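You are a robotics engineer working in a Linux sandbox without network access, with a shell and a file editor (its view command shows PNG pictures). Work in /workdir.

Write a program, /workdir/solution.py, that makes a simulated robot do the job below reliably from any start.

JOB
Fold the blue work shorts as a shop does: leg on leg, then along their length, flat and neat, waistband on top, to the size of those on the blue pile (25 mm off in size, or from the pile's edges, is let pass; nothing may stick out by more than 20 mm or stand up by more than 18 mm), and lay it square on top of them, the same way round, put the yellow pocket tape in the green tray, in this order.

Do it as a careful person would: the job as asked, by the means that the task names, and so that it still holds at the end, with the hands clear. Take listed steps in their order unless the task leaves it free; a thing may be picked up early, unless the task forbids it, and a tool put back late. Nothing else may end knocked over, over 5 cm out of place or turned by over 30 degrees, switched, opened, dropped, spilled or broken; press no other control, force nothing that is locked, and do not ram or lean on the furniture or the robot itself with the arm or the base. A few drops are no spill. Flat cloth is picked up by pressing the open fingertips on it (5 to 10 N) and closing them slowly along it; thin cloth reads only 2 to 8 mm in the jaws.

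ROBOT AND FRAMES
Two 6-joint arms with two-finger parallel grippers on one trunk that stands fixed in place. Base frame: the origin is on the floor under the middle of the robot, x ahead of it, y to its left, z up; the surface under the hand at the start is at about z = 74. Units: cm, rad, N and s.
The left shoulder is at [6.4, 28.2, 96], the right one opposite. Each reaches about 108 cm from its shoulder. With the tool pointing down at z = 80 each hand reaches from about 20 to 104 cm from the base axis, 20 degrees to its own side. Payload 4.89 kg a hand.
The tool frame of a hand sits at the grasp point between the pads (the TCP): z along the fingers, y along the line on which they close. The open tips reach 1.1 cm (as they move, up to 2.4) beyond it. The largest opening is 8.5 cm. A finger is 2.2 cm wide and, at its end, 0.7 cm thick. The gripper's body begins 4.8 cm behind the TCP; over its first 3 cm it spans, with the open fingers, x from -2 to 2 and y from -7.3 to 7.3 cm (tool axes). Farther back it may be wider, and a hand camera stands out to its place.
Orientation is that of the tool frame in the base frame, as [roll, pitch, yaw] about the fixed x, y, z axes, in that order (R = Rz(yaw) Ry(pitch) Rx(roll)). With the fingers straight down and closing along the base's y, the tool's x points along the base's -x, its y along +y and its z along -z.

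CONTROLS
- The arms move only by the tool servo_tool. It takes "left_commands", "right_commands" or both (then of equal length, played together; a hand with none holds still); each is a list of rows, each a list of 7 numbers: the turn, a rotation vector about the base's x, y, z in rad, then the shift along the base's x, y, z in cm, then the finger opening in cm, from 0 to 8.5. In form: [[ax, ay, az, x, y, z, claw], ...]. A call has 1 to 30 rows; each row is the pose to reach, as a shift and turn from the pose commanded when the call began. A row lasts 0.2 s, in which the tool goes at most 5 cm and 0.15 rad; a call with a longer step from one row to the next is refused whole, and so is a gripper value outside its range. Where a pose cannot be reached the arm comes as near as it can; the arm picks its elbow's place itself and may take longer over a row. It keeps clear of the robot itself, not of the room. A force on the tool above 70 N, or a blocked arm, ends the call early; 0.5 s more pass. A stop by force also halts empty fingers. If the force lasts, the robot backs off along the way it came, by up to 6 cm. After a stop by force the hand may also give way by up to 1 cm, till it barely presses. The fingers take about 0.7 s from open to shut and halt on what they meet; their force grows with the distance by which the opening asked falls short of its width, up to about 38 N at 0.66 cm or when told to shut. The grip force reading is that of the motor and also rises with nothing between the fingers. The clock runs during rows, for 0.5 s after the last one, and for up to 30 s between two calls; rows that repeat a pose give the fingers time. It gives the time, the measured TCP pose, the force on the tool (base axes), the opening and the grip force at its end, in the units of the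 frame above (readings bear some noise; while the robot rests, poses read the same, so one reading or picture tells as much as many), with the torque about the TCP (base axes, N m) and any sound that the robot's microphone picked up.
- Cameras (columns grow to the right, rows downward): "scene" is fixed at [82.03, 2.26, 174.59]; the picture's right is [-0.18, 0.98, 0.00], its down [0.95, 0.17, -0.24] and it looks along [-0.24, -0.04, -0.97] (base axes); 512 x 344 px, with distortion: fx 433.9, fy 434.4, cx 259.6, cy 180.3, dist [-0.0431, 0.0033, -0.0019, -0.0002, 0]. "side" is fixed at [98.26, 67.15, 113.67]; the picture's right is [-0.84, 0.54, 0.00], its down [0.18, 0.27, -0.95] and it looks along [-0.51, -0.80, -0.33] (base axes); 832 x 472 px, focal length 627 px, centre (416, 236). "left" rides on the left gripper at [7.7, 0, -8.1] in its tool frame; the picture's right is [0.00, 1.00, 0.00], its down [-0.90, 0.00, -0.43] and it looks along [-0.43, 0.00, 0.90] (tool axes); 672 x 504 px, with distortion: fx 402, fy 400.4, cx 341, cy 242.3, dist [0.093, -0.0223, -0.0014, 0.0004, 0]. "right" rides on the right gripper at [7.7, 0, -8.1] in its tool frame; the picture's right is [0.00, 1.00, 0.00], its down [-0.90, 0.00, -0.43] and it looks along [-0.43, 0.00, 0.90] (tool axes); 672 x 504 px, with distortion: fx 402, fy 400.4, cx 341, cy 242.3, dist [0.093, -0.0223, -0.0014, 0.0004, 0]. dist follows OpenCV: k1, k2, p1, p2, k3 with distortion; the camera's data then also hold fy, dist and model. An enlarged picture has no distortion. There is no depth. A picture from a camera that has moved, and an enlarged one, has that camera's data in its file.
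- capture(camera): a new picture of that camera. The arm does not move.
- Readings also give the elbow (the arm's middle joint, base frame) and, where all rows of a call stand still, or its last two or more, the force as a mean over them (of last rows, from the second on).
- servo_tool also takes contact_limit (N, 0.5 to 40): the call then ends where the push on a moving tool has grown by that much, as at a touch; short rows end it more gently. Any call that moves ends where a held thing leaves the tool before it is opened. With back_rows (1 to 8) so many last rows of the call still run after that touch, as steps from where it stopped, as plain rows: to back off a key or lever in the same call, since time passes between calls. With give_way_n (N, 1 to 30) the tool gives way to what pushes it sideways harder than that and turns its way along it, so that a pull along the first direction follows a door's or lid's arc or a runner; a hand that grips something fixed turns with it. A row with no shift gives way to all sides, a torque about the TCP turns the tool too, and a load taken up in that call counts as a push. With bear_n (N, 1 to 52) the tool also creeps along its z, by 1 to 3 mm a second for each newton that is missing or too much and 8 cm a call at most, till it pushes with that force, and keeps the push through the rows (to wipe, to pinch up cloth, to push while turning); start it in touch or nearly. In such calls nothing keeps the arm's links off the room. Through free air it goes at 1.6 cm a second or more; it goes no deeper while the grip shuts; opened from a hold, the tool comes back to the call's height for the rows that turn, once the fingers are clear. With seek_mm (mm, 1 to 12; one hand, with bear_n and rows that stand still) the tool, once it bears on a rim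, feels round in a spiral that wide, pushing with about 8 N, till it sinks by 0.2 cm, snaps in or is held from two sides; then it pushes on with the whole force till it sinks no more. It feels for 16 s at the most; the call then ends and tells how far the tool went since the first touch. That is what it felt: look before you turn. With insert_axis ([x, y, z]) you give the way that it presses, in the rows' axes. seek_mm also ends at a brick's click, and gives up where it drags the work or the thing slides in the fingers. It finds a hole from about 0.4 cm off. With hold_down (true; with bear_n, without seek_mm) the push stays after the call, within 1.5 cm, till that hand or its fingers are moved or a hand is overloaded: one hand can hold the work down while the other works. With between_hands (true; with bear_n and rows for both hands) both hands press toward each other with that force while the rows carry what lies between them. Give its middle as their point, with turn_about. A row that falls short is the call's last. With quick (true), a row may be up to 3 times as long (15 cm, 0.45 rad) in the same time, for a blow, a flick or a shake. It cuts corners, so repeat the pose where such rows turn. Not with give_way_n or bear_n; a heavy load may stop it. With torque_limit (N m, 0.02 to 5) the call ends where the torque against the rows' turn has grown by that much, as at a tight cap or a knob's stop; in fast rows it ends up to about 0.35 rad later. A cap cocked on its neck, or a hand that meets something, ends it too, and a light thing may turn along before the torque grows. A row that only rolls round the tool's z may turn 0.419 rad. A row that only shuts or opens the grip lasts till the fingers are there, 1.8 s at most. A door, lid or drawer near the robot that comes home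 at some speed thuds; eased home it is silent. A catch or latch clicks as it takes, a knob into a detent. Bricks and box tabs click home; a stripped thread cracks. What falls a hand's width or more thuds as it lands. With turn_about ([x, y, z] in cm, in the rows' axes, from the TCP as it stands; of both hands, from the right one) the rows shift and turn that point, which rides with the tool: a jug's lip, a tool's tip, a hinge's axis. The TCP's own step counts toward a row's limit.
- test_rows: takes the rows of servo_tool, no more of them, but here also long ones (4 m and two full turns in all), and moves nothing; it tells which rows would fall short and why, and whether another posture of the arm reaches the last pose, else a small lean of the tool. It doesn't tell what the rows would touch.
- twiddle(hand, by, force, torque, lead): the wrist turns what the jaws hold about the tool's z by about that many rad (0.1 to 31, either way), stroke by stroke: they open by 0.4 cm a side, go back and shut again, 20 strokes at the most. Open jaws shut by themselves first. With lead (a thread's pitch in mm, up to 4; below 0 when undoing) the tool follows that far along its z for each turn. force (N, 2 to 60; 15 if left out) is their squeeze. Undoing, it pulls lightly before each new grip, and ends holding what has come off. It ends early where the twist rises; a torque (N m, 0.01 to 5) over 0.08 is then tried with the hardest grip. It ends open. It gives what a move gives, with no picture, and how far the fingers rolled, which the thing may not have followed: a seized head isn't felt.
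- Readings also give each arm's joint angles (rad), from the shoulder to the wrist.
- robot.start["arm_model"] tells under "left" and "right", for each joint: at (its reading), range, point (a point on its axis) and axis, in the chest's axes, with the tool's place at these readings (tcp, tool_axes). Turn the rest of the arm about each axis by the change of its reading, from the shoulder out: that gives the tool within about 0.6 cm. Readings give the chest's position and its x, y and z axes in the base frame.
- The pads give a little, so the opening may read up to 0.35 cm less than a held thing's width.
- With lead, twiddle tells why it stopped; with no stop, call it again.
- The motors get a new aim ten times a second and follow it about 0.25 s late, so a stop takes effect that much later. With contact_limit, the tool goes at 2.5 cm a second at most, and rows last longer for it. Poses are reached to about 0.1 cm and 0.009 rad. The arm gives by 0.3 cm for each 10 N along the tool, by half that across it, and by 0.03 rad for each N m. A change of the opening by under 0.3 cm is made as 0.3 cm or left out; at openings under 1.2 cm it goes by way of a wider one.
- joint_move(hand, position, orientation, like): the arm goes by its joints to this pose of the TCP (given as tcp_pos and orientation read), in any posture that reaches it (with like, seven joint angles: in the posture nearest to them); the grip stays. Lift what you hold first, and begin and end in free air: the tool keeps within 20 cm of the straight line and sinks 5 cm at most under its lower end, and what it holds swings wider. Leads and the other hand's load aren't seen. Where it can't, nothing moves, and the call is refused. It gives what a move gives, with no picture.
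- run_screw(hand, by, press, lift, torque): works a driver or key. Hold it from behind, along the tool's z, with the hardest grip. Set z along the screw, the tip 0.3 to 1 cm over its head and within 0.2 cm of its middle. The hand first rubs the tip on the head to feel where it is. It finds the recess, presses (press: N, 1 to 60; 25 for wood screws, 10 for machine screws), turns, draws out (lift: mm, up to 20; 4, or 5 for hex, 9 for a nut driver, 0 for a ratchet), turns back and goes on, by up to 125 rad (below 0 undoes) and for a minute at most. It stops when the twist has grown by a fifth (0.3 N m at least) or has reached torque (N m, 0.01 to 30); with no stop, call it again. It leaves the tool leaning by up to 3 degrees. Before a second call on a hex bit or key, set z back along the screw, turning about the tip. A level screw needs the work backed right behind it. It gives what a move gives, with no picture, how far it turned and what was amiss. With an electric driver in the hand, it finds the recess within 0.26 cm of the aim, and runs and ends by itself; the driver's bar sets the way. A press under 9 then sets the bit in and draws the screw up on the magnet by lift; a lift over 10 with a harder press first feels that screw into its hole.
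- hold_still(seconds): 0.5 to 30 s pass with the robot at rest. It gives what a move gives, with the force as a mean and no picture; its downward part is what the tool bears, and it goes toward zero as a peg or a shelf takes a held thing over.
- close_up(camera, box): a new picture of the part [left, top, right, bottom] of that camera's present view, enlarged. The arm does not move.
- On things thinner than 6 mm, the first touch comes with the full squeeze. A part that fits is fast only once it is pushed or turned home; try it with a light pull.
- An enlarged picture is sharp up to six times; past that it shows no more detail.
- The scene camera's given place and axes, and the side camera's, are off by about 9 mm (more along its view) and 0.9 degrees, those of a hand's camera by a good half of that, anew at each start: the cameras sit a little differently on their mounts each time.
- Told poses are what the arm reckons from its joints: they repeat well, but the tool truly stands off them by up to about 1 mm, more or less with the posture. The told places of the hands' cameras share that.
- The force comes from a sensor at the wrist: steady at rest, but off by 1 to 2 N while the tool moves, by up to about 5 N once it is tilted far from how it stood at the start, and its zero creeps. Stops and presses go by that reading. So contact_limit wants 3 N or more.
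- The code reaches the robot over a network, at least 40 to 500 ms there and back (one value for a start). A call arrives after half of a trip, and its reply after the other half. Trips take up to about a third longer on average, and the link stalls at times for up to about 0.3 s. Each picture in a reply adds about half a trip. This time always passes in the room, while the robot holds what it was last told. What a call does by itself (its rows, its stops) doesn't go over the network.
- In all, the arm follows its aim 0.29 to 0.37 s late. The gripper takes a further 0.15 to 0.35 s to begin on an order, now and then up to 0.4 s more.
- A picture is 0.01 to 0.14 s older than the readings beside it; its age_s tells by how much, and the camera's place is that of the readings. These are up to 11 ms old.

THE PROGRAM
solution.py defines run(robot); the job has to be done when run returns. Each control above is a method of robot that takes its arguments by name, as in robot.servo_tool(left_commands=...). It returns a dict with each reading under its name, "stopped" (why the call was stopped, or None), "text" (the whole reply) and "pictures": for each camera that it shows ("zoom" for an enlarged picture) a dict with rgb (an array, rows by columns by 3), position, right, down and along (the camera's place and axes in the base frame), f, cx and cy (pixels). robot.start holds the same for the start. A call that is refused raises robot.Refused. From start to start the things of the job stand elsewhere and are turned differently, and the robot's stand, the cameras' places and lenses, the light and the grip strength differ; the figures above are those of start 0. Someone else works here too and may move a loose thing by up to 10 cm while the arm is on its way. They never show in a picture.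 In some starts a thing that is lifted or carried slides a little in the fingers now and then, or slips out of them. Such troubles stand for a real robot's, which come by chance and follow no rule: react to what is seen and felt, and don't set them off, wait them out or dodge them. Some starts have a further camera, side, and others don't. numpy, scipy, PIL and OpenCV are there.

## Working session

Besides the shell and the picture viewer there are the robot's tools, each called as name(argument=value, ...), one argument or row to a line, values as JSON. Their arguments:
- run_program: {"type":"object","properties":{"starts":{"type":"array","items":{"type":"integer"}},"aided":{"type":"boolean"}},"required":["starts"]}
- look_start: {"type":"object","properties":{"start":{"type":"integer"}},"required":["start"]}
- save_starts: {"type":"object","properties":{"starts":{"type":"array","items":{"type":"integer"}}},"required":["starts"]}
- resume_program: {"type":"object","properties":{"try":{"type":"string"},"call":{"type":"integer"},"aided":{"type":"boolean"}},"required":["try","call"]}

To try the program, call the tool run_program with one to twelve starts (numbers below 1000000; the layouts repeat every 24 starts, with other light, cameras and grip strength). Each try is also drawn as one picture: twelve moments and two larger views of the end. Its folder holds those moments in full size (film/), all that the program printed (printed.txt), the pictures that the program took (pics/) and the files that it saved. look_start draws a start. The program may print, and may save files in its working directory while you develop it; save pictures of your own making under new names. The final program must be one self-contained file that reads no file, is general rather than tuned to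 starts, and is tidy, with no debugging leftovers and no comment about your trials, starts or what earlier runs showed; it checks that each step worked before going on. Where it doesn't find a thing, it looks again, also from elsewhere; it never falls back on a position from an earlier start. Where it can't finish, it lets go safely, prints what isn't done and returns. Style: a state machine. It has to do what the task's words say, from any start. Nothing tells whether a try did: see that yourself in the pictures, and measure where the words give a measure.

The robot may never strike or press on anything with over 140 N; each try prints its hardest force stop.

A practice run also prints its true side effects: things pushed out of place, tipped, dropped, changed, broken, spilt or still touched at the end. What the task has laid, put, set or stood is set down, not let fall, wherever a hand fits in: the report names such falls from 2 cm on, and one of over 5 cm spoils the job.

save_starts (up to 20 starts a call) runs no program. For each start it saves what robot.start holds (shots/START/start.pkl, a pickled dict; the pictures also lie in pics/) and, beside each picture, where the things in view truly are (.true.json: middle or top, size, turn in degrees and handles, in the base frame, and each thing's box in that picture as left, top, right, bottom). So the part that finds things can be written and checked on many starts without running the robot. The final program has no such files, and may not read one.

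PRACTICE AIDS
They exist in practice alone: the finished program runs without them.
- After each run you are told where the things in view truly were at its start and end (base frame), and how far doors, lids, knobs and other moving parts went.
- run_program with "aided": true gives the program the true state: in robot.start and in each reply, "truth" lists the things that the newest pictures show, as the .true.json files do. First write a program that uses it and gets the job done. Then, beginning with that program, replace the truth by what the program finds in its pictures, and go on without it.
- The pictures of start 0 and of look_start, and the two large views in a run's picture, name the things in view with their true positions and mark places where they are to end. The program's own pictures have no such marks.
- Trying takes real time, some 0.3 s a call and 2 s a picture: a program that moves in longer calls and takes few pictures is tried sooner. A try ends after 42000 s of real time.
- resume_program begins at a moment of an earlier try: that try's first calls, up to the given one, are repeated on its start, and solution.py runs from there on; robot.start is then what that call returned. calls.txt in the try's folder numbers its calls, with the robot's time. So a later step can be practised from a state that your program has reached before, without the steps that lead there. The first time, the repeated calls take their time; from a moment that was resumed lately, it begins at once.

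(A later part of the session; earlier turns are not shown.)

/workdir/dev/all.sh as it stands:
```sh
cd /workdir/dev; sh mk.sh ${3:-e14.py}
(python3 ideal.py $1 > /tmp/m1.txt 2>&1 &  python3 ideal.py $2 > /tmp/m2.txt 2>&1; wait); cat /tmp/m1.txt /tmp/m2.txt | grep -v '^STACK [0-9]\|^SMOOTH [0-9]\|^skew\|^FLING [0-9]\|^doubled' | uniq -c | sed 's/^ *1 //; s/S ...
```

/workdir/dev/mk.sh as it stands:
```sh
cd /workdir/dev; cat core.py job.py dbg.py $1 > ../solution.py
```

```bash
cd /workdir; sed -n 700,940p dev/job.py; cat dev/dbg.py dev/e19.py
```

```text
        """The holding hand trails the shorts across the table, and the other pinches a corner of their far end.

        The hand sinks slowly while the end touches down, so that the end does not tuck under.
        """
        hands, table, holder = self.hands, self.scene.table, first(self.hands.holding())
        if not holder:
            return State.INSPECT
        taker, side, frame = OTHER[holder], SIDE[holder], self.scene.place_to_spread()
        frame = frame.moved((0.0, side * max(dist(frame.place((16.0, 0.0)), self.body.arm[taker].base[:2]) - 88.0, 0.0)))
        self.where, self.regrips = frame.place((16.0, 0.0)), 0
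        farthest = first(across for across in np.arange(4.0 - 0.73 * self.tail, -33.0) if table.clearance(frame.place((16.0, across * side))) > 2.0) or -33.0

        def hold(across, height):
            return hands.held_near(holder, frame.place((16.0, across * side)), height, frame.yaw)

        for across, height in ((farthest, 0.48 * self.tail), (-22.0, 13.0)):
            tip = hands.tips()[holder]
            clear = max(tip[2] - TABLE_Z, 33.6 if self.scene.from_things(tip[:2]) > 12.0 else 58.0)
            move = hands.travel({taker: hands.aside(taker)}) if hands.tips()[taker][1] * side > -35.0 else self.body.move()
            move.to(hands.held_near(holder, tip[:2], clear, frame.yaw), step=6.0).to(hold(22.0, min(self.tail + 10.0, 72.0)), step=6.0)
            move.to(hold(22.0, self.tail + 3.5), rows=3).to(hold(-5.0, self.tail - 5.0), step=7.5)
            move.to(hold(across + 7.0, height + 2.0), step=6.0).to(hold(across, height))
            hands.travel({taker: self.body.viewpoint(taker, frame.place((14.0, 4.0 * side)), 48.0)}, move).wait([taker], 1).run()
            hands.check_holds([holder])
            pinch = self.tail_pinch(taker, frame)
            if pinch and hands.misses < 4:
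                hands.pinch({taker: pinch})
                hands.twist = {holder: -90.0, taker: pinch.yaw - frame.yaw - 90.0}
                return State.SPREAD
        move = hands.travel({taker: hands.aside(taker)}).to(hold(-8.0, 40.0), step=6.0)
        hands.let_go(move.to(hold(-8.0, 2.0)), [holder])
        return State.INSPECT

    def tail_pinch(self, hand, frame):
        """A pinch at a corner of the end that trails on the table, the farther inside the more have missed.

        Shorts that hang at full length end in a corner; a shorter bundle has its leg at the near side.
        """
        tail = self.scene.shorts([self.body.capture(hand)])
        if not tail:
            return None
        end = tail.farthest(direction(frame.yaw + SIDE[hand] * (105.0 if self.tail == self.LONG_TAIL else 158.3)))
        way = inward_at(tail.mask, end)
        places = filter(self.scene.room_to_pinch, (end + inset * way for inset in np.arange(2.5 + self.hands.misses, 9.0)))
        return first(pinch for xy in places for pinch in self.hands.pinch_options(hand, xy, heading(way), slack=45))

    def corner_pinches(self, tips, most_inset):
        """Pinches for both hands as near to two corners as room and reach allow, or None."""
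        def place(hand, tip):
            way = inward_at(self.shorts.mask, tip)
            spots = filter(self.scene.room_to_pinch, (tip + inset * way for inset in np.arange(3.0 + self.hands.misses % 3, most_inset + 0.1)))
            return first((xy, heading(way)) for xy in spots if self.hands.pinch_options(hand, xy, heading(way), slack=45))

        options = []
        for order in (tips, tips[::-1]):
            places, askew = {h: place(h, tip) for h, tip in zip(HANDS, order)}, abs(wrap(heading(order[0] - order[1]) - 90.0))
            if all(places.values()) and askew < 100.0:
                cost, pinches = self.hands.pinch_pair(places, slack=45)
                options.append((cost + askew, pinches))
        return min(options, key=lambda option: option[0], default=(0.0, None))[1]

    def regrip(self):
        """Takes the two corners that are most likely the outer ends of the hems."""
        shorts, (frame, ends), (seam, crotch) = self.shorts, self.lay, self.seam
        outermost = [shorts.farthest(-SIDE[h] * frame.b) for h in HANDS]
        apex = shorts.farthest(frame.a)
        pairs = [[apex, corner] for corner in sorted(outermost, key=lambda corner: -dist(corner, apex))]
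        by_hems = shorts.notch(*ends) > 2.3 and (self.tail == self.SHORT_TAIL or abs(dist(seam.origin, crotch) - RISE) < 4.5)
        if by_hems:
            pairs.insert(0, outermost)
        elif dist(*ends) < WAIST + 3.0:
            pairs.insert(0, shorts.two_corners(frame, 0.8))
        pinches = first(self.corner_pinches(pair, 10.0) for pair in pairs if dist(*pair) > 25.0)
        if not pinches or self.regrips >= (2 if by_hems else 3):
            self.handle = max(outermost, key=lambda corner: dist(corner, crotch)) if by_hems else apex
            return State.LIFT_HEAP
        self.pinch(pinches, ease=1.0)
        self.regrips, self.tail = self.regrips + 1, self.LONG_TAIL
        return State.SPREAD

    def spread(self):
        """Both hands open the shorts to their natural width, shake them out and draw them back onto the table.

        Where the arms reach less far ahead than the shorts are long, a swing back and forth throws them the rest of the way.
        """
        hands, frame = self.hands, self.scene.place_to_spread(self.tail == self.LONG_TAIL)
        span, self.where = min(hands.span(), self.HEM_SPAN - 4.0), frame.place((19.0, 0.0))
        far = hands.farthest_abreast(frame, (span, self.HEM_SPAN), 52.0)
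        swing = self.SWING_OUT - (0.0, 3.0 if self.tail == self.SHORT_TAIL else 0.0)
        profile = self.SHAKE_OUT if frame.local(far.origin)[0] > 40.5 else swing
        hands.carry(hands.shake(far, span, profile)[0], 10.0, 8.0).run()
        span = hands.tighten(self.HEM_SPAN + 1.5) - 1.5
        ahead, height = profile[-1]
        stages = [*np.linspace((*frame.local(far.place((ahead, 0.0))), far.yaw, height, 25.0), (3.0, 0.0, frame.yaw, 3.1, 0.0), 8)[1:],
                  (1.5, 0.0, frame.yaw, 2.0, 0.0), (0.0, 0.0, frame.yaw, 1.2, 0.0)]
        drawn = [hands.abreast(Frame(frame.place((a, b)), yaw), span, level, roll) for a, b, yaw, level, roll in stages]
        hands.follow(self.body.move(), hands.shake(far, span, profile)[1:] + list(filter(None, drawn)), 14.5).run()
        hands.check_holds()
        self.lay = Lay(frame, [tip[:2] for tip in hands.tips().values()])
        hands.let_go(self.body.move(), HANDS, 4.0)
        return State.INSPECT

    # -- folding

    def leg_on_leg(self):
        """Lifted by both ends of the centre seam, the shorts hang leg on leg."""
        hands, (seam, notch) = self.hands, self.seam
        top, crotch = seam.place([(1.7 - max(self.shorts.band(seam), BAND), self.SEAM_SHIFT), (3.2 - dist(seam.origin, notch), self.SEAM_SHIFT)])
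        yaw, span = heading(top - crotch), dist(top, crotch) + 0.3
        options = [(*hands.pinch_pair({h: (top, yaw + skew, 7.0), OTHER[h]: (crotch, yaw - skew, 5.0)}, leans=self.LEANS), h, skew)
                   for h in HANDS for skew in (0.0, -15.0, 15.0)]
        for _, pinches, waist_hand, _ in sorted((o for o in options if o[1]), key=lambda o: o[0] - 20.0 * SIDE[o[2]] + 2.0 * abs(o[3])):
            hands.note_twist(pinches)
            best = self.scene.place_to_double(waist_hand, self.DROOP)
            for frame in (best.moved((-nearer, nearer)) for nearer in (0.0, 2.0, 4.0, 6.0)):
                ends = {h: at(frame.place((-2.3 - back, 2.0)), TABLE_Z + 1.5) for h, back in ((waist_hand, 0.0), (OTHER[waist_hand], span))}
                path = hands.longest_drape(ends, frame.yaw + 90.0 - self.DROOP, 33.5, 50.0, 45.0 * SIDE[waist_hand])
                if path:
                    self.pinch(pinches, rows=10)
                    self.doubled, self.where, self.drape, self.waist_hand = frame, frame.place((-23.0, 14.0)), path, waist_hand
                    return State.LAY_DOUBLED
        return State.REGRIP

    def lay_doubled(self):
        """The shorts rise waist first, so that their legs fall free, and are then drawn out on their side."""
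        hands = self.hands
        if hands.tips()[self.waist_hand][2] < TABLE_Z + 12.0:
            hands.upend(self.waist_hand, self.UPENDED).wait(HANDS, 3).run()
            hands.check_holds()
        hands.carry(self.drape[0], 8.0, 6.0).wait(HANDS, 3).run()
        hands.check_holds()
        hands.follow(self.body.move(), self.drape[1:]).run()
        hands.check_holds()
        hands.let_go(self.body.move(), HANDS, 2.6)
        return State.CHECK_LEGS

    def check_legs(self):
        scene = self.scene
        pics = self.hands.look_at({"left": self.where, "right": scene.pile.place(PILE_SIZE / 2)}, 54.0)
        scene.pile = find_pile(pics[1:], scene.table) or find_pile(pics, scene.table) or scene.pile
        self.shorts = scene.shorts(pics[:1])
        if not self.shorts:
            return State.INSPECT
        self.doubled = self.shorts.doubled(self.doubled)
        shape = self.doubled.place(HALF_SHORTS)
        lacking, (beyond, where) = self.shorts.lacks(shape, scene.table), self.shorts.beyond(shape)
        if max(lacking - 1.0, beyond) < 3.1 + 0.4 * self.visits[State.LAY_DOUBLED]:
            return State.FOLD
        self.handle = where if beyond > 2.5 else None
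        return State.INSPECT

    def fold(self):
        """Lifted by both ends of the line across them, the doubled shorts hang folded along their length.

        Where the hems fall short of the pile's width, the line is skewed so that they swing out to it.
        """
        frame = self.doubled
        hip = 10.0 + self.shorts.edge(frame.place((-self.FOLD_AT, 10.0)), frame.b, 25.0)
        self.skew = np.clip((PILE_SIZE[1] + 0.9 - frame.local(self.shorts.farthest(frame.b))[1]) / 1.7, 0.0, 1.2)
        ends = frame.place([(0.3 * self.skew - self.FOLD_AT, self.INSET), (-0.7 * self.skew - self.FOLD_AT, hip - self.INSET)])
        _, pinches = self.hands.pinch_pair({h: (xy, frame.yaw + 90.0) for h, xy in zip(HANDS, ends)}, height=0.3, opening=6.0, leans=self.LEANS)
        if not pinches:
            return State.INSPECT
        self.pinch(pinches, rows=10)
        self.pile_edge, self.swings = far_edge(self.body.capture("scene"), self.scene.pile, self.scene.table), 0
        return State.FLING

    def over_pile(self, ahead, height, span, roll=0.0, lead=0.0):
        """Both hands hold the fold that far over the pile, the right one ahead by lead."""
        pile, ahead, lead = self.scene.pile, ahead + 0.3 * self.skew, lead - self.skew
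        places = (ahead, self.INSET), (ahead + lead, self.INSET + np.sqrt(span ** 2 - lead ** 2))
        tips = {h: at(pile.place(ab), PILE_TOP + height) for h, ab in zip(HANDS, places)}
        return first(self.hands.pair(tips, share * roll) for share in (1.0, 0.7, 0.4, 0.0))

    def swing(self, reach, span):
        """Poses that swing the hanging shorts back and then out, and bring the hands down that far over the pile."""
        starts = list(filter(None, (self.over_pile(2.5, 19.0, span, roll, 2.0) for roll in (30.0, 15.0, 0.0))))
        shifts = np.array([at((reach - 2.5 + ahead) * self.scene.pile.a, height - 19.0) for ahead, height in self.SWINGS[self.swings % len(self.SWINGS)]])
        paths = [first(self.body.arm[h].leaning_path(start[h].tip + shifts, start[h].rot, 0.8) for start in starts) for h in HANDS]
        return [dict(zip(HANDS, poses)) for poses in zip(*paths)] if all(paths) else None

    def fling(self):
        """A short swing lays the waistband beyond the pile; a first pull back shows whether it lies stretched out."""
        hands, span, pile, table = self.hands, self.hands.span(), self.scene.pile, self.scene.table
        reach = first(ahead for ahead in np.arange(20.0, 5.0, -1.0) if (ahead <= 16.0 or table.clearance(pile.place((ahead + 19.0, 0.0))) > 0.0)
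                      and self.swing(ahead, span))
        if not reach:
            raise Trouble("the pile is out of reach")
        swing, pause = self.swing(reach, span), min(reach - 3.0, 9.0)
        self.where = pile.place((13.0, -15.0))
        self.swings += 1
        hands.carry(swing[0], 30.0, 5.0).wait(HANDS, 5).run()
        hands.check_holds()
        hands.follow(self.body.move(), swing[1:], 14.9).run()
        drawn = [self.over_pile(mix(reach - 2.0, pause, s), mix(7.5, 3.5, s), span, mix(30.0, 42.0, s), mix(2.0, 0.7, s)) for s in np.linspace(0.0, 1.0, 4)]
        hands.follow(self.body.move(), list(filter(None, drawn)), 5.0).run()
        hands.check_holds()
        gains = far_edge(self.body.capture("scene"), pile, table) - self.pile_edge
        tucked_under = np.sum(gains < min(3.3, reach - 9.0)) > 2
        return State.FLING if tucked_under and self.swings < 2 * len(self.SWINGS) else State.STACK

    def stack(self):
        """Draws the shorts back till they lie square on the pile."""
        hands, span = self.hands, self.hands.span()
        stages = (4.0, 2.6, 47.0), (2.1, 2.3, 50.0), (2.1, 1.3, 50.0)
        hands.follow(self.body.move(), [self.over_pile(ahead, height, span, roll) for ahead, height, roll in stages], 3.0).run()
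        hands.check_holds()
        hands.let_go(self.body.move(), HANDS, 2.6)
        return State.SMOOTH

    def smooth(self):
        """The right hand's open fingertips pat the corners and the waistband flat."""
        hands, pile = self.hands, self.scene.pile
        pats = [pat.pose for ab in self.PATS for pat in hands.pinch_options("right", pile.place(ab), pile.yaw, 3.5, 30, PILE_TOP - TABLE_Z - 0.1)[:1]]
        move = hands.travel({"left": hands.aside("left"), "right": hands.above("right", pats[0], 9.0)})
        for pat in pats:
            raised = {"right": hands.above("right", pat, 5.5)}
            move.to(raised, step=9.0).wait(raised, 1).to({"right": pat}, step=2.0).wait(raised, 2).to(raised, step=3.0)
        move.run()
        return State.CHECK_STACK

    def check_stack(self):
        scene = self.scene
        pic, = self.hands.look_at({"right": scene.pile.place(PILE_SIZE / 2)}, 47.0 + 3.0 * (self.visits[State.CHECK_STACK] % 3))
        fault = stack_fault(pic, scene.pile, scene.table)
        if fault:
            print("CHECK_STACK:", fault)
            return State.UNSTACK if self.visits[State.STACK] < self.MOST_STACKINGS else State.STOW_TAPE
        self.undone.pop(0)
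        return State.STOW_TAPE

    def unstack(self):
        """Takes badly laid shorts off the pile again."""
        pile = self.scene.pile
        self.pinch(self.next_try([{"right": pinch} for ab in ((24.0, 3.0), (12.0, 12.0), (5.0, 5.0), (5.0, 20.0), (15.0, 24.0))
                                  for pinch in self.hands.pinch_options("right", pile.place(ab), pile.yaw, 4.5, 45, PILE_TOP - TABLE_Z + 0.6)[:1]]))
        return State.TAKE_TAIL


def run(robot):
    Job(robot).run()


import time, pickle, traceback
np.set_printoptions(precision=1, suppress=True, linewidth=220, legacy='1.25')
T0 = time.time()
LOG = open('log.txt', 'w')
def log(*a): print(*a, file=LOG, flush=True)
def r1(v): return np.round(np.array(v, float), 1).tolist()
HEAPS = {0: (87.1, 3.3), 1: (76.9, -0.4), 2: (91.5, 17.5), 3: (76.5, -0.6), 4: (77.9, 15.9), 5: (88.6, 5.3), 6: (46.7, 5.7), 7: (84.2, 0.5), 8: (84.7, -3.9), 9: (77.6, -0.5), 10: (81.2, -0.4), 11: (58.1, 1.4), 12: (78.3, 5.8), 13: (81.3, 4.2), 14: (90.3, 14.0), 15: (74.2, 2.3), 16: (74.3, 0.9), 17: (79.1, 6.2), 18: (75.4, 16.9), 19: (75.6, 7.8), 20: (86.5, 16.5), 21: (60.2, 0.4), 22: (84.6, 5.6), 23: (89.9, -2.8)}
class Spy:
    """dev only: logs every call"""
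    def __init__(s, robot):
        s.r = robot; s.start = {'arm_model': {h: {'point': [[6.0, 42.0 * SIDE[h], 0.0]]} for h in HANDS}, 'chest position': [0, 0, 96.0], **robot.start}; s.Refused = robot.Refused; s.n = 0; s.last = robot.start; s.truth = robot.start.get('truth'); s.tag = ''; s.known = None; s.body = None
    def shorts(s):
        for t in s.truth or []:
            if 'own_corners' in t: s.known = t
        return s.known
    def __getattr__(s, name):
        def call(**kw):
            r = getattr(s.r, name)(**kw); s.n += 1
            s.truth = r.get('truth', s.truth)
            if name == 'capture':
                p = dict(r['pictures'][kw['camera']]); l = s.last
                p['state'] = {k: v for k, v in l.items() if k.startswith(('left_', 'right_'))}; p['truth'] = s.truth; p['camera'] = kw['camera']; p['tag'] = s.tag
                p['mounting'] = s.body.mounting.get(kw['camera'], np.zeros(6))
                p['rgb'] = cv2.imencode('.png', p['rgb'], [cv2.IMWRITE_PNG_COMPRESSION, 1])[1]
                pickle.dump(p, open('cap%03d.pkl' % s.n, 'wb'))
                log('  #%d capture %s %s' % (s.n, kw['camera'], s.tag))
            elif 'left_tcp_pos' in r:
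                s.last = r
                n = len(kw.get('left_commands', kw.get('right_commands', [])))
                log('  #%d rows %d wall %.0f t %.1f' % (s.n, n, time.time() - T0, r['time']), (r['stopped'] or '')[:110],
                    *['%s %s F%s o%.2f' % (h[0].upper(), np.array(r[h + '_tcp_pos']), np.array(r[h + '_wrist_force']), r[h + '_opening']) for h in HANDS if h + '_commands' in kw])
                for line in r['text'].split('\n'):
                    if any(w in line for w in ('out of reach', 'short by', 'sound', 'heard', 'slip', 'left the')): log('     !', line[:220])
                t = s.shorts()
                if t: log('       own', t['own_corners'], 'neck', t['neck'], 'top', t['top_z'], 'open', t['lies_open'])
            return r
        return call
def gaze(eye, target):
    sight = unit(target - eye); y = unit(np.cross(UP, sight)); z = turn(y, 15.5) @ sight
    rot = np.column_stack([np.cross(y, z), y, z]); return Pose(eye - rot @ Body.CAMERA, rot, WIDE)
class Logged(Job):
    CAP = 270.0
    def __init__(s, robot):
        s.spy = Spy(robot); super().__init__(s.spy); s.spy.body = s.body; t = s.spy.shorts()
        s.layout = robot.layout if type(robot).__name__ == 'Mock' else t and min(HEAPS, key=lambda n: dist(HEAPS[n], t['centre'][:2]))
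        s.trail = []
    def tag(s, t): s.spy.tag = t; log('==', t)
    def snap(s, *cams):
        for c in cams:
            try: s.body.capture(c)
            except s.spy.Refused: pass
    def own(s, frame):
        t = s.spy.shorts()
        if not t: return ''
        f = lambda q: r1([*frame.local(q[:2]), q[2]])
        return 'C %s W %s %s H %s %s top %s box %s' % (f(t['neck']), *[f(t['own_corners'][k]) for k in (2, 3, 0, 1)], t['top_z'], [f(q)[:2] for q in t.get('corners', [])])
    def step(s, state):
        s.tag(state.name); s.trail.append(state.name)
        if s.spy.last['time'] > s.CAP and state not in (State.CHECK_STACK, State.STOW_TAPE, State.CHECK_TAPE): print('time cap'); return State.GIVE_UP
        try: nxt = super().step(state)
        except (Trouble, s.spy.Refused) as e: log('TROUBLE', repr(e)[:300]); s.tag('trouble'); s.snap('scene', 'side'); raise
        sc = s.scene
        if state is State.CALIBRATE:
            log('mount', {h: np.round(m, 2).tolist() for h, m in s.body.mounting.items()}, 'pile', sc.pile.origin, sc.pile.yaw, 'tray', sc.tray.origin, sc.tray.yaw, 'tape', sc.tape.origin, 'table', sc.table.middle, sc.table.yaw, sc.table.half)
            log([t for t in s.spy.truth or [] if 'own_corners' not in t])
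        if state is State.INSPECT and s.shorts: log('area', s.shorts.area, 'seam', s.seam and (s.seam[0].origin, s.seam[0].yaw, s.seam[1], dist(s.seam[0].origin, s.seam[1]), r1(s.shorts.widths(s.seam[0])), 'band', s.shorts.band(s.seam[0])), 'lay', s.lay and (s.lay.frame.origin, s.lay.frame.yaw, s.lay.ends, s.shorts.notch(*s.lay.ends)))
        if state in (State.LAY_DOUBLED, State.CHECK_LEGS) and s.doubled: log('doubled', s.doubled.origin, s.doubled.yaw, s.own(s.doubled), 'twist', s.hands.twist)
        if state is State.CHECK_LEGS and s.shorts:
            shape = s.doubled.place(HALF_SHORTS); log('lacks', s.shorts.lacks(shape, sc.table), 'beyond', s.shorts.beyond(shape), 'pile', sc.pile.origin, sc.pile.yaw); s.snap('side')
        return nxt
    def run(s):
        try: super().run()
        except Exception: log(traceback.format_exc()); print(traceback.format_exc()[-700:]); s.snap('scene', 'side', 'left', 'right')
        print(' '.join(s.trail), 't %.0f' % s.spy.last['time'])
def restore(s, mount, pile, tray, tape, table):
    s.body.mounting.update({h: np.array(m) for h, m in mount.items()}); sc = s.scene
    sc.pile, sc.tray, sc.tape = Frame(*pile), Frame(*tray), Frame(tape, 0.0)
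    t = sc.table = Table.__new__(Table); t.middle, t.yaw, t.half = np.array(table[0]), table[1], np.array(table[2])
    t.inward = direction(t.yaw); t.across = left_of(t.inward); t.mask = t.clearance(Grid.XY) > 0.0
    for h in HANDS:
        if s.body.opening(h) > 1.6: s.body.aim[h] = s.body.aim[h]._replace(grip=min(s.body.opening(h), WIDE))
R36 = ({'left': [0.17, -0.08, -0.0, 0.07, 0.23, -0.05], 'right': [-0.17, 0.27, 0.29, 0.32, 0.29, 0.09]}, ([73.3, -18.2], -17.3), ([55.4, -35.9], 90.0), [52.9, -21.4], ([78.4, -6.4], 0.0, [30.8, 54.8]))
class Dev(Logged):
    CAP = 260.0
    MOST_STACKINGS = 1
    def __init__(s, robot):
        super().__init__(robot); old = s.hands.check_holds; s.n = 0
        def check(hands=HANDS):
            if s.spy.tag == 'LAY_DOUBLED' and s.hands.tips()['left'][2] > 90: s.snap('side', 'scene')
            old(hands)
        s.hands.check_holds = check
    def step(s, state):
        if state in (State.FOLD, State.FLING, State.STACK, State.SMOOTH, State.LAY_DOUBLED, State.CHECK_LEGS, State.LEG_ON_LEG): s.CAP += 14
        if s.visits[State.UNSTACK] and state is State.LEG_ON_LEG: print('unstack test over'); return State.GIVE_UP
        nxt = super().step(state)
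        if state is State.FOLD: log('skew', s.skew); print('skew %.1f' % s.skew)
        if state in (State.FLING, State.STACK, State.SMOOTH): log('on pile', s.own(s.scene.pile)); print(state.name, s.swings, nxt.name, s.own(s.scene.pile)[:120])
        if state is State.STACK: s.snap('scene', 'side')
        if state is State.CHECK_LEGS: print('doubled', nxt.name, s.own(s.doubled)[:120])
        if state is State.CHECK_STACK:
            log('truth', s.spy.truth); s.snap('side')
            if s.layout in (10, 15) and s.spy.last['time'] < 290: s.CAP = s.spy.last['time'] + 45; return State.UNSTACK
        return nxt
def run(robot): Dev(robot).run()
```

```bash
cd /workdir/dev; cp core.py core_e20.py; cp job.py job_e20.py; time sh all.sh 2,14,7 10,18,21 e19.py
```

```text
.. REGRIP SPREAD INSPECT OK t 222
## layout 2 reach 20.0 | spread [67. 18.] -0 over -5 | spread [65. 22.] -0 over -3 | run50 | tilt [20, 40] | double [97. 34.] 5 hem [-10.8  -8.6] | tilt [0, 0] | lanes 0 0
.. REGRIP SPREAD INSPECT OK t 218
## layout 14 reach 18.0 | spread [61. 20.] 0 over -4 | spread [61. 24.] 0 over -4 | run50 | tilt [10, 20] | double [105.  32.] 0 hem [1.5 1.5] | tilt [0, 0] | lanes 11 11
.. REGRIP SPREAD INSPECT OK t 223
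## layout 7 reach 20.0 | spread [71. 18.] -45 over -5 | spread [71. 20.] -50 over -4 | run50 | tilt [0, 20] | double [103.  -6.] -55 hem [-1.7 -5.9] | tilt [0, 0] | lanes 0 0 | WARN STOW_TAPE ['call 99 row 1 gap -3.9', 'call 99 row 2 gap -3.9']
unstack test over
Not done: put the tape in the tray
.. REGRIP SPREAD INSPECT LEG_ON_LEG LAY_DOUBLED CHECK_LEGS FOLD FLING STACK SMOOTH CHECK_STACK UNSTACK TAKE_TAIL SPREAD INSPECT t 230
## layout 10 reach 18.0 | spread [57.  4.] 0 over -5 | spread [55. 14.] 0 over -3 | run50 | tilt [0, 10] | double [99. 24.] 5 hem [1.4 3.5] | tilt [0, 0] | lanes 8 11 | spread [55. 14.] 0 over -3
.. REGRIP SPREAD INSPECT OK t 219
## layout 18 reach 20.0 | spread [59. 18.] -0 over -7 | spread [55. 24.] -0 over -3 | run50 | tilt [0, 10] | double [99. 38.] 5 hem [1.3 3.5] | tilt [0, 0] | lanes 11 11
.. REGRIP SPREAD INSPECT OK t 208
## layout 21 reach 18.0 | spread [45. 10.] 0 over -13 | spread [45. 12.] 0 over -13 | run50 | tilt [0, 10] | double [89. 30.] 5 hem [11.2 13.3] | tilt [0, 0] | lanes 4 4
real	1m33.528s
user	2m54.445s
sys	0m5.370s
```

```bash
cd /workdir/dev; cat ideal.py | head -150; cat mock.py | head -120
```

```text
"""mock with the cloth set to its ideal state after each step: checks reach and plans per layout"""
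from mock import *
def go(n,slips=()):
    d=f'/tmp/mock/{n}'; os.makedirs(d,exist_ok=True); os.chdir(d); os.system('rm -f *')
    spec=importlib.util.spec_from_file_location('sol','/workdir/solution.py'); sol=importlib.util.module_from_spec(spec); spec.loader.exec_module(sol)
    m=Mock(n,None,slips); S=sol.State; notes=[]
    def put(frame,ab,z=74.3): c=m.cloth; c.x=np.c_[frame.place(ab),np.full(len(ab),z)]; c.v[:]=0; c.awake=0
    class J(sol.Dev):
        FORCED=0
        def step(s,state):
            w=len(m.warn); nxt=super().step(state); a,b=-m.cloth.uv[:,0],m.cloth.uv[:,1]; sc=s.scene
            if state is S.SPREAD:
                span=50. if s.visits[state]==1 else 54.5; f=sc.place_to_spread(s.tail==s.LONG_TAIL); t=np.clip((-a-28.7)/17.8,0,1); s.lay=sol.Lay(f,list(f.place([(0,-span/2),(0,span/2)])))
                if span==50: A=37+np.maximum(a,-28.7)-t*(10*abs(b)/29.7); B=b*(1+t*0.15)*(span/63)*np.interp(a,(-28,0),(1.15,0.45))
                else: A=40.+np.where(a>-28.7,a,-28.7-11.3*t*np.clip(abs(b)/22,0,1)); B=b
                put(f,np.c_[A,B]); notes.append('spread %s %.0f over %.0f'%(f.origin,f.yaw,-sc.table.clearance(f.origin)))
            if state is S.LAY_DOUBLED and nxt is S.CHECK_LEGS: put(s.doubled,np.c_[a,abs(b)]); notes.append('double %s %.0f hem %s'%(s.doubled.origin,s.doubled.yaw,sc.table.clearance(s.doubled.place([(-46.5,5.5),(-46.5,29.7)]))))
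            if state is S.FLING:
                put(sc.pile,np.c_[abs(a+26.8)+5.5,abs(b)],77.8); g=sol.far_edge(s.body.capture('scene'),sc.pile,sc.table)-s.pile_edge; notes.append('lanes %d %d'%((~np.isnan(g)).sum(),(~np.isnan(s.pile_edge)).sum())); nxt=S.STACK
            if state is S.STACK: put(sc.pile,np.c_[abs(a+26.8),abs(b)],77.8)
            if len(m.warn)>w:
                ws=[x for x in m.warn[w:] if 'overstretch' not in x]
                if ws: notes.append('WARN %s %s'%(state.name,ws[::max(1,len(ws)//2)][:3]))
            return nxt
        def swing(s,reach,span):
            r=super().swing(reach,span); s.reach=reach; return r
        def pinch(s,pinches,**k):
            if s.trail[-1] in ('LEG_ON_LEG','FOLD'): notes.append('tilt %s'%([round(np.degrees(np.arccos(min(1,-p.pose.rot[2,2])))) for p in pinches.values()]))
            super().pinch(pinches,**k)
    j=J(m); old=j.hands.longest_drape
    def ld(ends,drag,depth,longest,roll=0.0):
        p=old(ends,drag,depth,longest,roll)
        if p: notes.append('run%.0f'%min(sol.dist(p[0][h].tip[:2],p[-1][h].tip[:2]) for h in p[0]))
        return p
    j.hands.longest_drape=ld; j.run(); print('## layout',n,'reach',getattr(j,'reach',None),'|',' | '.join(notes))
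for n in map(int,sys.argv[1].split(',')): go(n,[float(x) for x in sys.argv[2].split(',')] if len(sys.argv)>2 else ())
"""kinematic robot + crude one-layer cloth, to catch bugs offline"""
import sys,os,pickle,json,importlib.util,copy
sys.path.insert(0,'/workdir/dev')
import numpy as np, cv2
from scipy.spatial import Delaunay
from scipy.spatial.transform import Rotation
import core as C
from t2 import truth as shot_truth
HALF=[(0,18.8),(4,19),(27,27.2),(46.5,29.7),(46.5,5.5),(28.7,0)]
PILES={0:(84.8,-33.2,6.5),1:(87.7,-42.8,-9.5),2:(94.4,-22.3,16.4),4:(86,-24,0),14:(92,-23,-10),16:(86,-39,5),18:(85,-24,-5),20:(90,-25,5)}
class Refused(Exception): pass
class Cloth:
    def __init__(s,centre,rng):
        poly=np.array(HALF+[(a,-b) for a,b in HALF[-2::-1]],np.float32)
        rim=C.along_outline(poly,3.6); g=np.array([(a,b) for a in np.arange(3,54,3.5) for b in np.arange(-31.5,32,3.5) if cv2.pointPolygonTest(poly,(float(a),float(b)),True)>2])
        s.uv=np.vstack([rim,g]); T=Delaunay(s.uv).simplices
        s.T=np.array([t for t in T if cv2.pointPolygonTest(poly,tuple(map(float,s.uv[t].mean(0))),True)>0.2])
        E=np.unique(np.sort(np.vstack([s.T[:,[0,1]],s.T[:,[1,2]],s.T[:,[0,2]]]),1),axis=0); s.E=E
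        n=len(s.uv); s.L=np.linalg.norm(s.uv[E[:,0]]-s.uv[E[:,1]],axis=1)
        from scipy.sparse import coo_matrix, csgraph
        d=np.linalg.norm(s.uv[:,None]-s.uv,axis=2); mid=(s.uv[:,None]+s.uv)/2
        ok=(d<11)&~((mid[...,0]>29)&(s.uv[:,None,1]*s.uv[None,:,1]<0)); s.geo=csgraph.shortest_path(np.where(ok,d,0))
        s.B=np.argwhere(np.triu(ok&(d>5.5)&(d<7.6))); s.LB=d[s.B[:,0],s.B[:,1]]
        mk=lambda E:coo_matrix((np.r_[np.ones(len(E)),-np.ones(len(E))],(np.r_[E[:,0],E[:,1]],np.r_[np.arange(len(E)),np.arange(len(E))])),(n,len(E))).tocsr()
        s.M=mk(E); s.MB=mk(s.B); s.MT=s.M.T.tocsr(); s.MBT=s.MB.T.tocsr()
        s.own=[np.argmin(np.linalg.norm(s.uv-p,axis=1)) for p in ((46.5,30),(46.5,-30),(0,-18.8),(0,18.8),(0,0))]
        D=Delaunay(s.uv); s.lines=[]
        for q in (np.linspace((4,-18.5),(4,18.5),20),np.linspace((4,0),(28.3,0),14)):
            k=D.find_simplex(q); w=np.einsum('nij,nj->ni',D.transform[k,:2],q-D.transform[k,2]); s.lines.append((D.simplices[k],np.c_[w,1-w.sum(1)]))
        x=s.uv.copy(); z=np.zeros(n)
        for nrm,off in (((0.35,-0.94),16),((-0.9,-0.43),-16),((0.1,1.0),21),((1,-0.2),44)):
            nrm=C.unit(nrm); dd=x@nrm-off; x=x-2*np.maximum(dd,0)[:,None]*nrm
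        x=(x-(x.min(0)+x.max(0))/2)@C.turn(C.UP,180+rng.uniform(-30,30))[:2,:2].T+centre
        s.x=np.c_[x,np.full(n,74.3)]; s.v=np.zeros((n,3)); s.pins={}; s.awake=0
    def step(s,floor,pins,dt=0.0125):
        s.v[:,2]-=981*dt; s.v*=0.985; p=s.x+s.v*dt; fl=floor(s.x); touch=(p[:,2]<fl)&(s.x[:,2]>fl-4)
        p[touch,:2]=s.x[touch,:2]
        for it in range(8):
            d=s.MT@p; l=np.sqrt((d*d).sum(1))+1e-9; p-=s.M@(d*(0.27*(l-s.L)/l)[:,None])
            if it%4==0: d=s.MBT@p; l=np.sqrt((d*d).sum(1))+1e-9; p-=s.MB@(d*(0.006*(l-s.LB)/l)[:,None])
            for i,q in pins:
                p[i]=q; 
                if it%4==3:
                    d=p-q; l=np.sqrt((d*d).sum(1))+1e-9; p-=d*(np.maximum(l-s.geo[i],0)/l)[:,None]
            p[touch,2]=np.maximum(p[touch,2],fl[touch])
        d=p[touch,:2]-s.x[touch,:2]; l=np.linalg.norm(d,axis=1,keepdims=True)+1e-9; p[touch,:2]=s.x[touch,:2]+d*np.maximum(l-0.06,0)/l
        s.v=(p-s.x)/dt; s.v[touch]*=0.3; s.x=p
class Mock:
    Refused=Refused
    def __init__(s,n,variant=None,slips=()):
        s.variant=variant; s.layout=n; s.start=st=pickle.load(open(f'/workdir/shots/{n}/start.pkl','rb')); th=shot_truth(n); s.t=0; s.slips=list(slips); s.calls=0
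        tr=th.get('green tray',{'centre':[42.1,-15.2],'yaw':-135}); s.tray=C.Frame(tr['centre'][:2],tr['yaw']+90)
        p=th.get('pile'); c=(*p['centre'][:2],p['yaw']+90) if p else PILES[n]; s.pile=C.Frame(C.Frame(c[:2],c[2]).place(-C.PILE_SIZE/2),c[2]); s.warn=[]
        s.tape=np.array(th['yellow pocket tape']['centre']); s.cloth=Cloth(np.array(th['blue work shorts']['centre'][:2]),np.random.default_rng(n))
        s.table=s.tray.place([(-8.5,24.5),(53,24.5),(53,-85.5),(-8.5,-85.5)])
        s.floor=np.where(C.Grid.fill(s.pile.place(C.PILE_OUTLINE)),77.5,np.where(C.Grid.fill(s.table),74.3,0.0))
        s.arm={h:C.Arm(st,h) for h in C.HANDS}; s.P={h:np.array(st[h+'_tcp_pos']) for h in C.HANDS}
        s.R={h:Rotation.from_euler('xyz',st[h+'_orientation']).as_matrix() for h in C.HANDS}; s.G={h:8.5 for h in C.HANDS}; s.held={}; s.cam=copy.deepcopy(st['pictures']); s.warn=[]
        st['truth']=s.truth(); s.film=[]
    def truth(s):
        x=s.cloth.x; o=np.round(x[s.cloth.own],1).tolist()
        return [dict(name='blue work shorts',centre=[0,0,0],own_corners=o[:4],neck=o[4],top_z=round(x[:,2].max(),1),lies_open=0)]
    def reply(s,stopped=None):
        r=dict(time=s.t,stopped=stopped,text='',truth=s.truth(),pictures={})
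        for h in C.HANDS:
            k=s.held.get(h); r.update({h+'_tcp_pos':s.P[h].tolist(),h+'_orientation':Rotation.from_matrix(s.R[h]).as_euler('xyz').tolist(),h+'_wrist_force':[0,0,0],h+'_finger_force':0,
               h+'_opening':s.G[h] if k is None else 5.1 if k=='tape' else 0.48*k[1]})
        return r
    def hold_still(s,seconds): s.t+=seconds+0.5; return s.reply()
    def servo_tool(s,quick=False,contact_limit=None,bear_n=None,**kw):
        s.calls+=1; rows={h:np.array(kw[h+'_commands']) for h in C.HANDS if h+'_commands' in kw}; base={h:(s.P[h].copy(),s.R[h].copy()) for h in rows}; n=len(next(iter(rows.values()))); s.t+=1.1
        for r in rows.values():
            d=np.diff(np.vstack([np.zeros(7),r]),axis=0); k=3 if quick else 1
            if len(r)!=n or n>30 or np.linalg.norm(d[:,3:6],axis=1).max()>5*k or np.linalg.norm(d[:,:3],axis=1).max()>0.15*k+0.01 or r[:,6].min()<0 or r[:,6].max()>8.5 or np.isnan(r).any(): raise Refused('bad rows %.2f %.2f'%(np.linalg.norm(d[:,3:6],axis=1).max(),np.linalg.norm(d[:,:3],axis=1).max()))
        for i in range(n):
            old={h:s.P[h]+1.8*s.R[h][:,2] for h in C.HANDS}; dt=0.2
            for h,r in rows.items():
                p=base[h][0]+r[i,3:6]; R=Rotation.from_rotvec(r[i,:3]).as_matrix()@base[h][1]
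                if contact_limit: dt=max(dt,C.dist(p,s.P[h])/2.5)
                if not s.arm[h].reaches(p,R,0.0): s.warn.append(f'call {s.calls} row {i} {h} unreachable {p.round(0)}')
                ax=s.arm[h].wrist(p,R)[2]
                if ax@R[:,0]>0.98: s.warn.append(f'call {s.calls} row {i} {h} joint6')
                low=min((p+R@q)[2] for q in ([0,7.3,-4.8],[0,-7.3,-4.8],[10,0,-8.1]))
                if low<74.6: s.warn.append(f'call {s.calls} row {i} {h} body low {low:.1f}')
                was=s.G[h]; s.P[h],s.R[h],s.G[h]=p,R,r[i,6]; tip=p+1.8*R[:,2]
                if h in s.held and s.G[h]>(5.2 if s.held[h]=='tape' else 1.5):
                    if s.held[h]=='tape': s.tape[2]=75.4
                    del s.held[h]
                elif h not in s.held and s.G[h]<4.6 and C.dist(s.tape[:2],p[:2])<1.5 and p[2]<78: s.held[h]='tape'
                elif h not in s.held and s.G[h]<0.1<was and bear_n:
                    d=np.linalg.norm(s.cloth.x-tip,axis=1); idx=[]
                    for j in np.argsort(d):
                        if d[j]<2.8 and all(s.cloth.geo[j,q]>9 for q in idx): idx.append(j)
                    if idx: s.held[h]=(idx,len(idx))
                if s.held.get(h)=='tape': s.tape=p-[0,0,1.1]
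            a,b=(s.arm[h].spheres(s.P[h],s.R[h]) for h in C.HANDS); gap=(np.linalg.norm(a[:,None,:3]-b[:,:3],axis=2)-a[:,None,3]-b[:,3]).min()
            if gap<-3.5: s.warn.append(f'call {s.calls} row {i} gap {gap:.1f}')
            hc=[h for h in s.held if s.held[h]!='tape']; s.cloth.awake=6 if hc else s.cloth.awake-1; s.t+=dt
            if s.cloth.awake>0:
                for u in np.arange(1,17)/16:
                    s.cloth.step(lambda x:C.Grid.read(s.floor,x[:,:2]),[(j,old[h]+u*(s.P[h]+1.8*s.R[h][:,2]-old[h])) for h in hc for j in s.held[h][0]])
            if s.slips and s.t>s.slips[0] and s.held:
                s.slips.pop(0); h=list(s.held)[-1]
                if s.held.pop(h)=='tape': s.tape[2]=75.4
                for _ in range(80): s.cloth.step(lambda x:C.Grid.read(s.floor,x[:,:2]),[(j,s.P[k]) for k in s.held if s.held[k]!='tape' for j in s.held[k][0]])
                return s.reply('a held thing left the tool')
            if len(hc)==2:
                over=C.dist(s.P['left'],s.P['right'])-min(s.cloth.geo[a,b] for a in s.held['left'][0] for b in s.held['right'][0])
                if contact_limit and over>-1: return s.reply('the force on the tool changed by as much as was asked')
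                if over>2.5: s.warn.append(f'call {s.calls} row {i} overstretch {over:.1f}')
        return s.reply()
    def capture(s,camera):
        if camera not in s.cam: raise Refused('no such camera')
        s.calls+=1; s.t+=0.35; p=dict(s.cam[camera])
        if camera in C.HANDS:
            R=s.R[camera]; p.update(position=s.P[camera]+R@[7.7,0,-8.1],right=R@[0,1,0],down=R@C.unit([-.9,0,-.43]),along=R@C.unit([-.43,0,.9]))
        im=np.zeros_like(p['rgb'])+np.uint8([95,95,100])
        def fill(pts,col):
            px,d=C.project(p,pts)
            if d.min()>3 and np.abs(px).max()<1500: cv2.fillPoly(im,[np.int32(px*8)],col,shift=3)
```

```bash
cd /workdir/dev; cat core.py job.py > ../solution.py; cp ../solution.py final_v1.py; python3 -m py_compile ../solution.py && python3 -m pyflakes ../solution.py 2>/dev/null; grep -n "truth\|open(" ../solution.py; md5sum ../solution.py; rm -rf ../__pycache__
```

```text
17fa9a3e26e1e03e4788638d0a334853  ../solution.py
```

run_program(
  starts=[288,295,297,299,302,307],
)

```text
start 288: the program ran to its end; ended at 202 s after 95 calls; force stops 0; side effects: none; picture: runs/024_start288/film.png
truly, at the start (base frame, cm): blue work shorts middle [87.1, 3.3, 76.6], its own corners (two of the hem, then the upper outer ends) [[87.8, 11.3, 74.1], [93.0, -5.5, 74.1], [86.3, 4.2, 76.1], [89.0, 5.9, 76.8]], the middle of its top edge [89.2, 11.2, 76.4], 21% lying open; yellow pocket tape middle [68.9, 24.9, 75.4], turned 175.0 degrees; green tray top [60.5, -36.0, 74.4], turned -90.0 degrees; green tray middle [60.5, -36.0, 75.2], turned -90.0 degrees
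truly, at the end (base frame, cm): blue work shorts middle [82.9, -31.1, 78.2], its own corners (two of the hem, then the upper outer ends) [[90.4, -45.4, 77.4], [91.0, -43.8, 77.7], [97.2, -35.2, 78.7], [98.2, -35.9, 77.8]], the middle of its top edge [96.8, -18.9, 77.4], 31% lying open; yellow pocket tape middle [60.3, -36.0, 75.8], turned 177.0 degrees; green tray top [60.5, -36.0, 74.4], turned -90.0 degrees; green tray middle [60.5, -36.0, 75.2], turned -90.0 degrees; folded blue work shorts middle [84.9, -32.7, 76.4], turned -85.0 degrees; folded blue work shorts middle [84.2, -32.6, 74.8], turned -88.0 degrees

start 295: the program ran to its end; ended at 207 s after 99 calls; force stops 0; side effects: none; picture: runs/024_start295/film.png
truly, at the start (base frame, cm): blue work shorts middle [84.2, 0.5, 76.6], its own corners (two of the hem, then the upper outer ends) [[90.3, 5.8, 74.1], [82.4, -9.9, 74.1], [84.3, 1.7, 76.1], [87.4, 1.1, 76.8]], the middle of its top edge [91.3, 4.7, 76.4], 21% lying open; yellow pocket tape middle [89.7, 21.2, 75.4], turned -101.0 degrees; green tray top [42.1, -15.2, 74.4], turned -135.0 degrees; folded blue work shorts middle [59.6, -32.2, 76.4], turned -123.0 degrees; folded blue work shorts middle [59.6, -31.5, 74.8], turned -126.0 degrees; green tray middle [42.1, -15.2, 75.2], turned -135.0 degrees
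truly, at the end (base frame, cm): blue work shorts middle [59.1, -29.9, 78.1], its own corners (two of the hem, then the upper outer ends) [[53.9, -48.5, 77.1], [56.7, -47.5, 77.6], [67.1, -41.8, 79.3], [68.9, -42.4, 77.3]], the middle of its top edge [78.1, -28.2, 77.5], 32% lying open; yellow pocket tape middle [42.3, -14.9, 75.8], turned -136.0 degrees; green tray top [42.1, -15.2, 74.4], turned -135.0 degrees; green tray middle [42.1, -15.2, 75.2], turned -135.0 degrees; folded blue work shorts middle [59.6, -32.2, 76.4], turned -124.0 degrees; folded blue work shorts middle [59.6, -31.5, 74.8], turned -126.0 degrees

start 297: the program ran to its end; ended at 217 s after 95 calls; force stops 0; side effects: none; picture: runs/024_start297/film.png
truly, at the start (base frame, cm): blue work shorts middle [77.6, -0.5, 76.6], its own corners (two of the hem, then the upper outer ends) [[79.9, 7.2, 74.1], [81.6, -10.4, 74.1], [77.0, 0.5, 76.1], [80.0, 1.6, 76.8]], the middle of its top edge [81.3, 6.8, 76.4], 21% lying open; yellow pocket tape middle [63.4, 34.0, 75.4], turned -91.0 degrees; green tray top [65.5, -36.0, 74.4], turned -90.0 degrees; green tray middle [65.5, -36.0, 75.2], turned -90.0 degrees; folded blue work shorts middle [87.7, -30.8, 76.4], turned -79.0 degrees; folded blue work shorts middle [87.1, -30.3, 74.8], turned -82.0 degrees
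truly, at the end (base frame, cm): blue work shorts middle [85.2, -28.6, 78.2], its own corners (two of the hem, then the upper outer ends) [[94.5, -44.6, 78.4], [93.6, -42.5, 77.6], [100.1, -30.0, 79.4], [101.2, -30.9, 77.7]], the middle of its top edge [97.9, -13.9, 77.3], 31% lying open; yellow pocket tape middle [65.6, -36.2, 75.8], turned -92.0 degrees; green tray top [65.5, -36.0, 74.4], turned -90.0 degrees; green tray middle [65.5, -36.0, 75.2], turned -90.0 degrees; folded blue work shorts middle [87.7, -30.8, 76.4], turned -79.0 degrees; folded blue work shorts middle [87.1, -30.3, 74.8], turned -82.0 degrees

start 299: the program ran to its end; ended at 278 s after 125 calls; force stops 0; side effects: none; picture: runs/024_start299/film.png
truly, at the start (base frame, cm): blue work shorts middle [58.1, 1.4, 76.6], its own corners (two of the hem, then the upper outer ends) [[62.0, 8.4, 74.1], [59.9, -9.1, 74.1], [57.8, 2.5, 76.1], [60.9, 3.0, 76.8]], the middle of its top edge [63.3, 7.7, 76.4], 21% lying open; yellow pocket tape middle [53.1, 22.7, 75.4], turned -170.0 degrees; green tray top [40.5, -41.0, 74.4], turned -90.0 degrees; green tray middle [40.5, -41.0, 75.2], turned -90.0 degrees; folded blue work shorts middle [65.3, -42.7, 76.4], turned -85.0 degrees; folded blue work shorts middle [64.6, -42.6, 74.8], turned -87.0 degrees
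truly, at the end (base frame, cm): blue work shorts middle [64.0, -41.6, 78.1], its own corners (two of the hem, then the upper outer ends) [[73.2, -58.1, 77.8], [73.5, -56.1, 77.2], [78.0, -45.3, 79.1], [78.9, -45.6, 78.0]], the middle of its top edge [77.5, -29.6, 78.2], 31% lying open; yellow pocket tape middle [40.3, -41.0, 75.8], turned -169.0 degrees; green tray top [40.5, -41.0, 74.4], turned -90.0 degrees; green tray middle [40.5, -41.0, 75.2], turned -90.0 degrees; folded blue work shorts middle [65.3, -42.7, 76.4], turned -85.0 degrees; folded blue work shorts middle [64.6, -42.6, 74.8], turned -87.0 degrees
SMOOTH: an arm fell short
STOW_TAPE: the tape is not in the fingers

start 302: the program ran to its end; ended at 215 s after 96 calls; force stops 0; side effects: none; picture: runs/024_start302/film.png
truly, at the start (base frame, cm): blue work shorts middle [90.3, 14.0, 76.6], its own corners (two of the hem, then the upper outer ends) [[89.7, 22.1, 74.1], [97.6, 6.3, 74.1], [89.4, 14.8, 76.1], [91.7, 16.9, 76.8]], the middle of its top edge [91.1, 22.2, 76.4], 21% lying open; yellow pocket tape middle [62.9, 45.3, 75.4], turned 145.0 degrees; green tray top [65.5, -26.0, 74.4], turned -90.0 degrees; green tray middle [65.5, -26.0, 75.2], turned -90.0 degrees
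truly, at the end (base frame, cm): blue work shorts middle [93.0, -21.5, 78.1], its own corners (two of the hem, then the upper outer ends) [[102.5, -36.9, 78.5], [100.4, -37.9, 77.7], [107.2, -24.8, 79.4], [107.8, -25.7, 77.8]], the middle of its top edge [107.2, -8.0, 77.4], 31% lying open; yellow pocket tape middle [65.4, -26.4, 75.8], turned 147.0 degrees; green tray top [65.5, -26.0, 74.4], turned -90.0 degrees; green tray middle [65.5, -26.0, 75.2], turned -90.0 degrees; folded blue work shorts middle [94.9, -23.6, 76.4], turned -87.0 degrees; folded blue work shorts middle [94.2, -23.7, 74.8], turned -90.0 degrees

start 307: the program ran to its end; ended at 209 s after 95 calls; force stops 0; side effects: none; picture: runs/024_start307/film.png
truly, at the start (base frame, cm): blue work shorts middle [75.6, 7.8, 76.6], its own corners (two of the hem, then the upper outer ends) [[78.6, 15.3, 74.1], [78.8, -2.3, 74.1], [75.2, 8.9, 76.1], [78.2, 9.8, 76.8]], the middle of its top edge [79.9, 14.9, 76.4], 21% lying open; yellow pocket tape middle [70.5, 32.5, 75.4], turned -96.0 degrees; green tray top [55.5, -36.0, 74.4], turned -90.0 degrees; green tray middle [55.5, -36.0, 75.2], turned -90.0 degrees; folded blue work shorts middle [85.0, -36.7, 76.4], turned -106.0 degrees; folded blue work shorts middle [85.1, -35.5, 74.8], turned -109.0 degrees
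truly, at the end (base frame, cm): blue work shorts middle [83.7, -34.6, 78.2], its own corners (two of the hem, then the upper outer ends) [[86.0, -53.3, 78.5], [82.9, -53.3, 77.4], [96.8, -42.4, 79.0], [97.0, -42.7, 77.7]], the middle of its top edge [101.6, -27.5, 78.0], 31% lying open; yellow pocket tape middle [55.4, -35.9, 75.8], turned -101.0 degrees; green tray top [55.5, -36.0, 74.4], turned -90.0 degrees; green tray middle [55.5, -36.0, 75.2], turned -90.0 degrees; folded blue work shorts middle [85.0, -36.7, 76.4], turned -106.0 degrees; folded blue work shorts middle [85.1, -35.5, 74.8], turned -109.0 degrees
```

```bash
cd /workdir/runs; ls 024_start288 024_start288/film 024_start288/pics | head -90; cat 024_start299/printed.txt; tail -45 024_start299/calls.txt
```

```text
024_start288:
calls.txt
film
film.png
pics
printed.txt
solution.py

024_start288/film:
00_0s.png
01_15s.png
02_33s.png
03_47s.png
04_63s.png
05_83s.png
06_99s.png
07_124s.png
08_142s.png
09_155s.png
10_182s.png
11_202s.png

024_start288/pics:
000_left.json
000_left.png
000_right.json
000_right.png
000_scene.json
000_scene.png
000_side.json
000_side.png
002_left.json
002_left.png
003_right.json
003_right.png
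005_left.json
005_left.png
006_right.json
006_right.png
009_left.json
009_left.png
010_right.json
010_right.png
012_left.json
012_left.png
013_right.json
013_right.png
016_left.json
016_left.png
026_right.json
026_right.png
037_left.json
037_left.png
038_right.json
038_right.png
046_right.json
046_right.png
058_left.json
058_left.png
059_right.json
059_right.png
071_left.json
071_left.png
072_right.json
072_right.png
084_left.json
084_left.png
085_right.json
085_right.png
090_scene.json
090_scene.png
096_scene.json
096_scene.png
105_right.json
105_right.png
107_right.json
107_right.png
109_right.json
109_right.png
118_right.json
118_right.png
SMOOTH: an arm fell short
STOW_TAPE: the tape is not in the fingers
81 179.9 s servo_tool
82 181.1 s servo_tool
83 185.2 s servo_tool
84 189.6 s servo_tool
85 195.0 s servo_tool
86 197.3 s servo_tool
87 200.2 s servo_tool
88 200.3 s capture
89 200.5 s capture
90 203.9 s servo_tool
91 208.1 s servo_tool
92 209.2 s servo_tool
93 209.3 s capture
94 216.3 s servo_tool
95 217.7 s servo_tool
96 219.6 s servo_tool
97 221.4 s servo_tool
98 221.5 s capture
99 223.2 s servo_tool
100 225.2 s servo_tool
101 226.6 s servo_tool
102 233.4 s servo_tool
103 240.2 s servo_tool
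104 246.1 s servo_tool
105 248.2 s servo_tool
106 248.3 s capture
107 250.0 s servo_tool
108 250.1 s capture
109 252.0 s servo_tool
110 252.1 s capture
111 254.3 s servo_tool
112 256.9 s servo_tool
113 258.4 s servo_tool
114 260.4 s servo_tool
115 260.5 s capture
116 262.3 s servo_tool
117 262.4 s capture
118 264.6 s servo_tool
119 267.1 s servo_tool
120 268.7 s servo_tool
121 271.3 s servo_tool
122 273.9 s servo_tool
123 275.9 s servo_tool
124 277.4 s servo_tool
125 277.5 s capture
```

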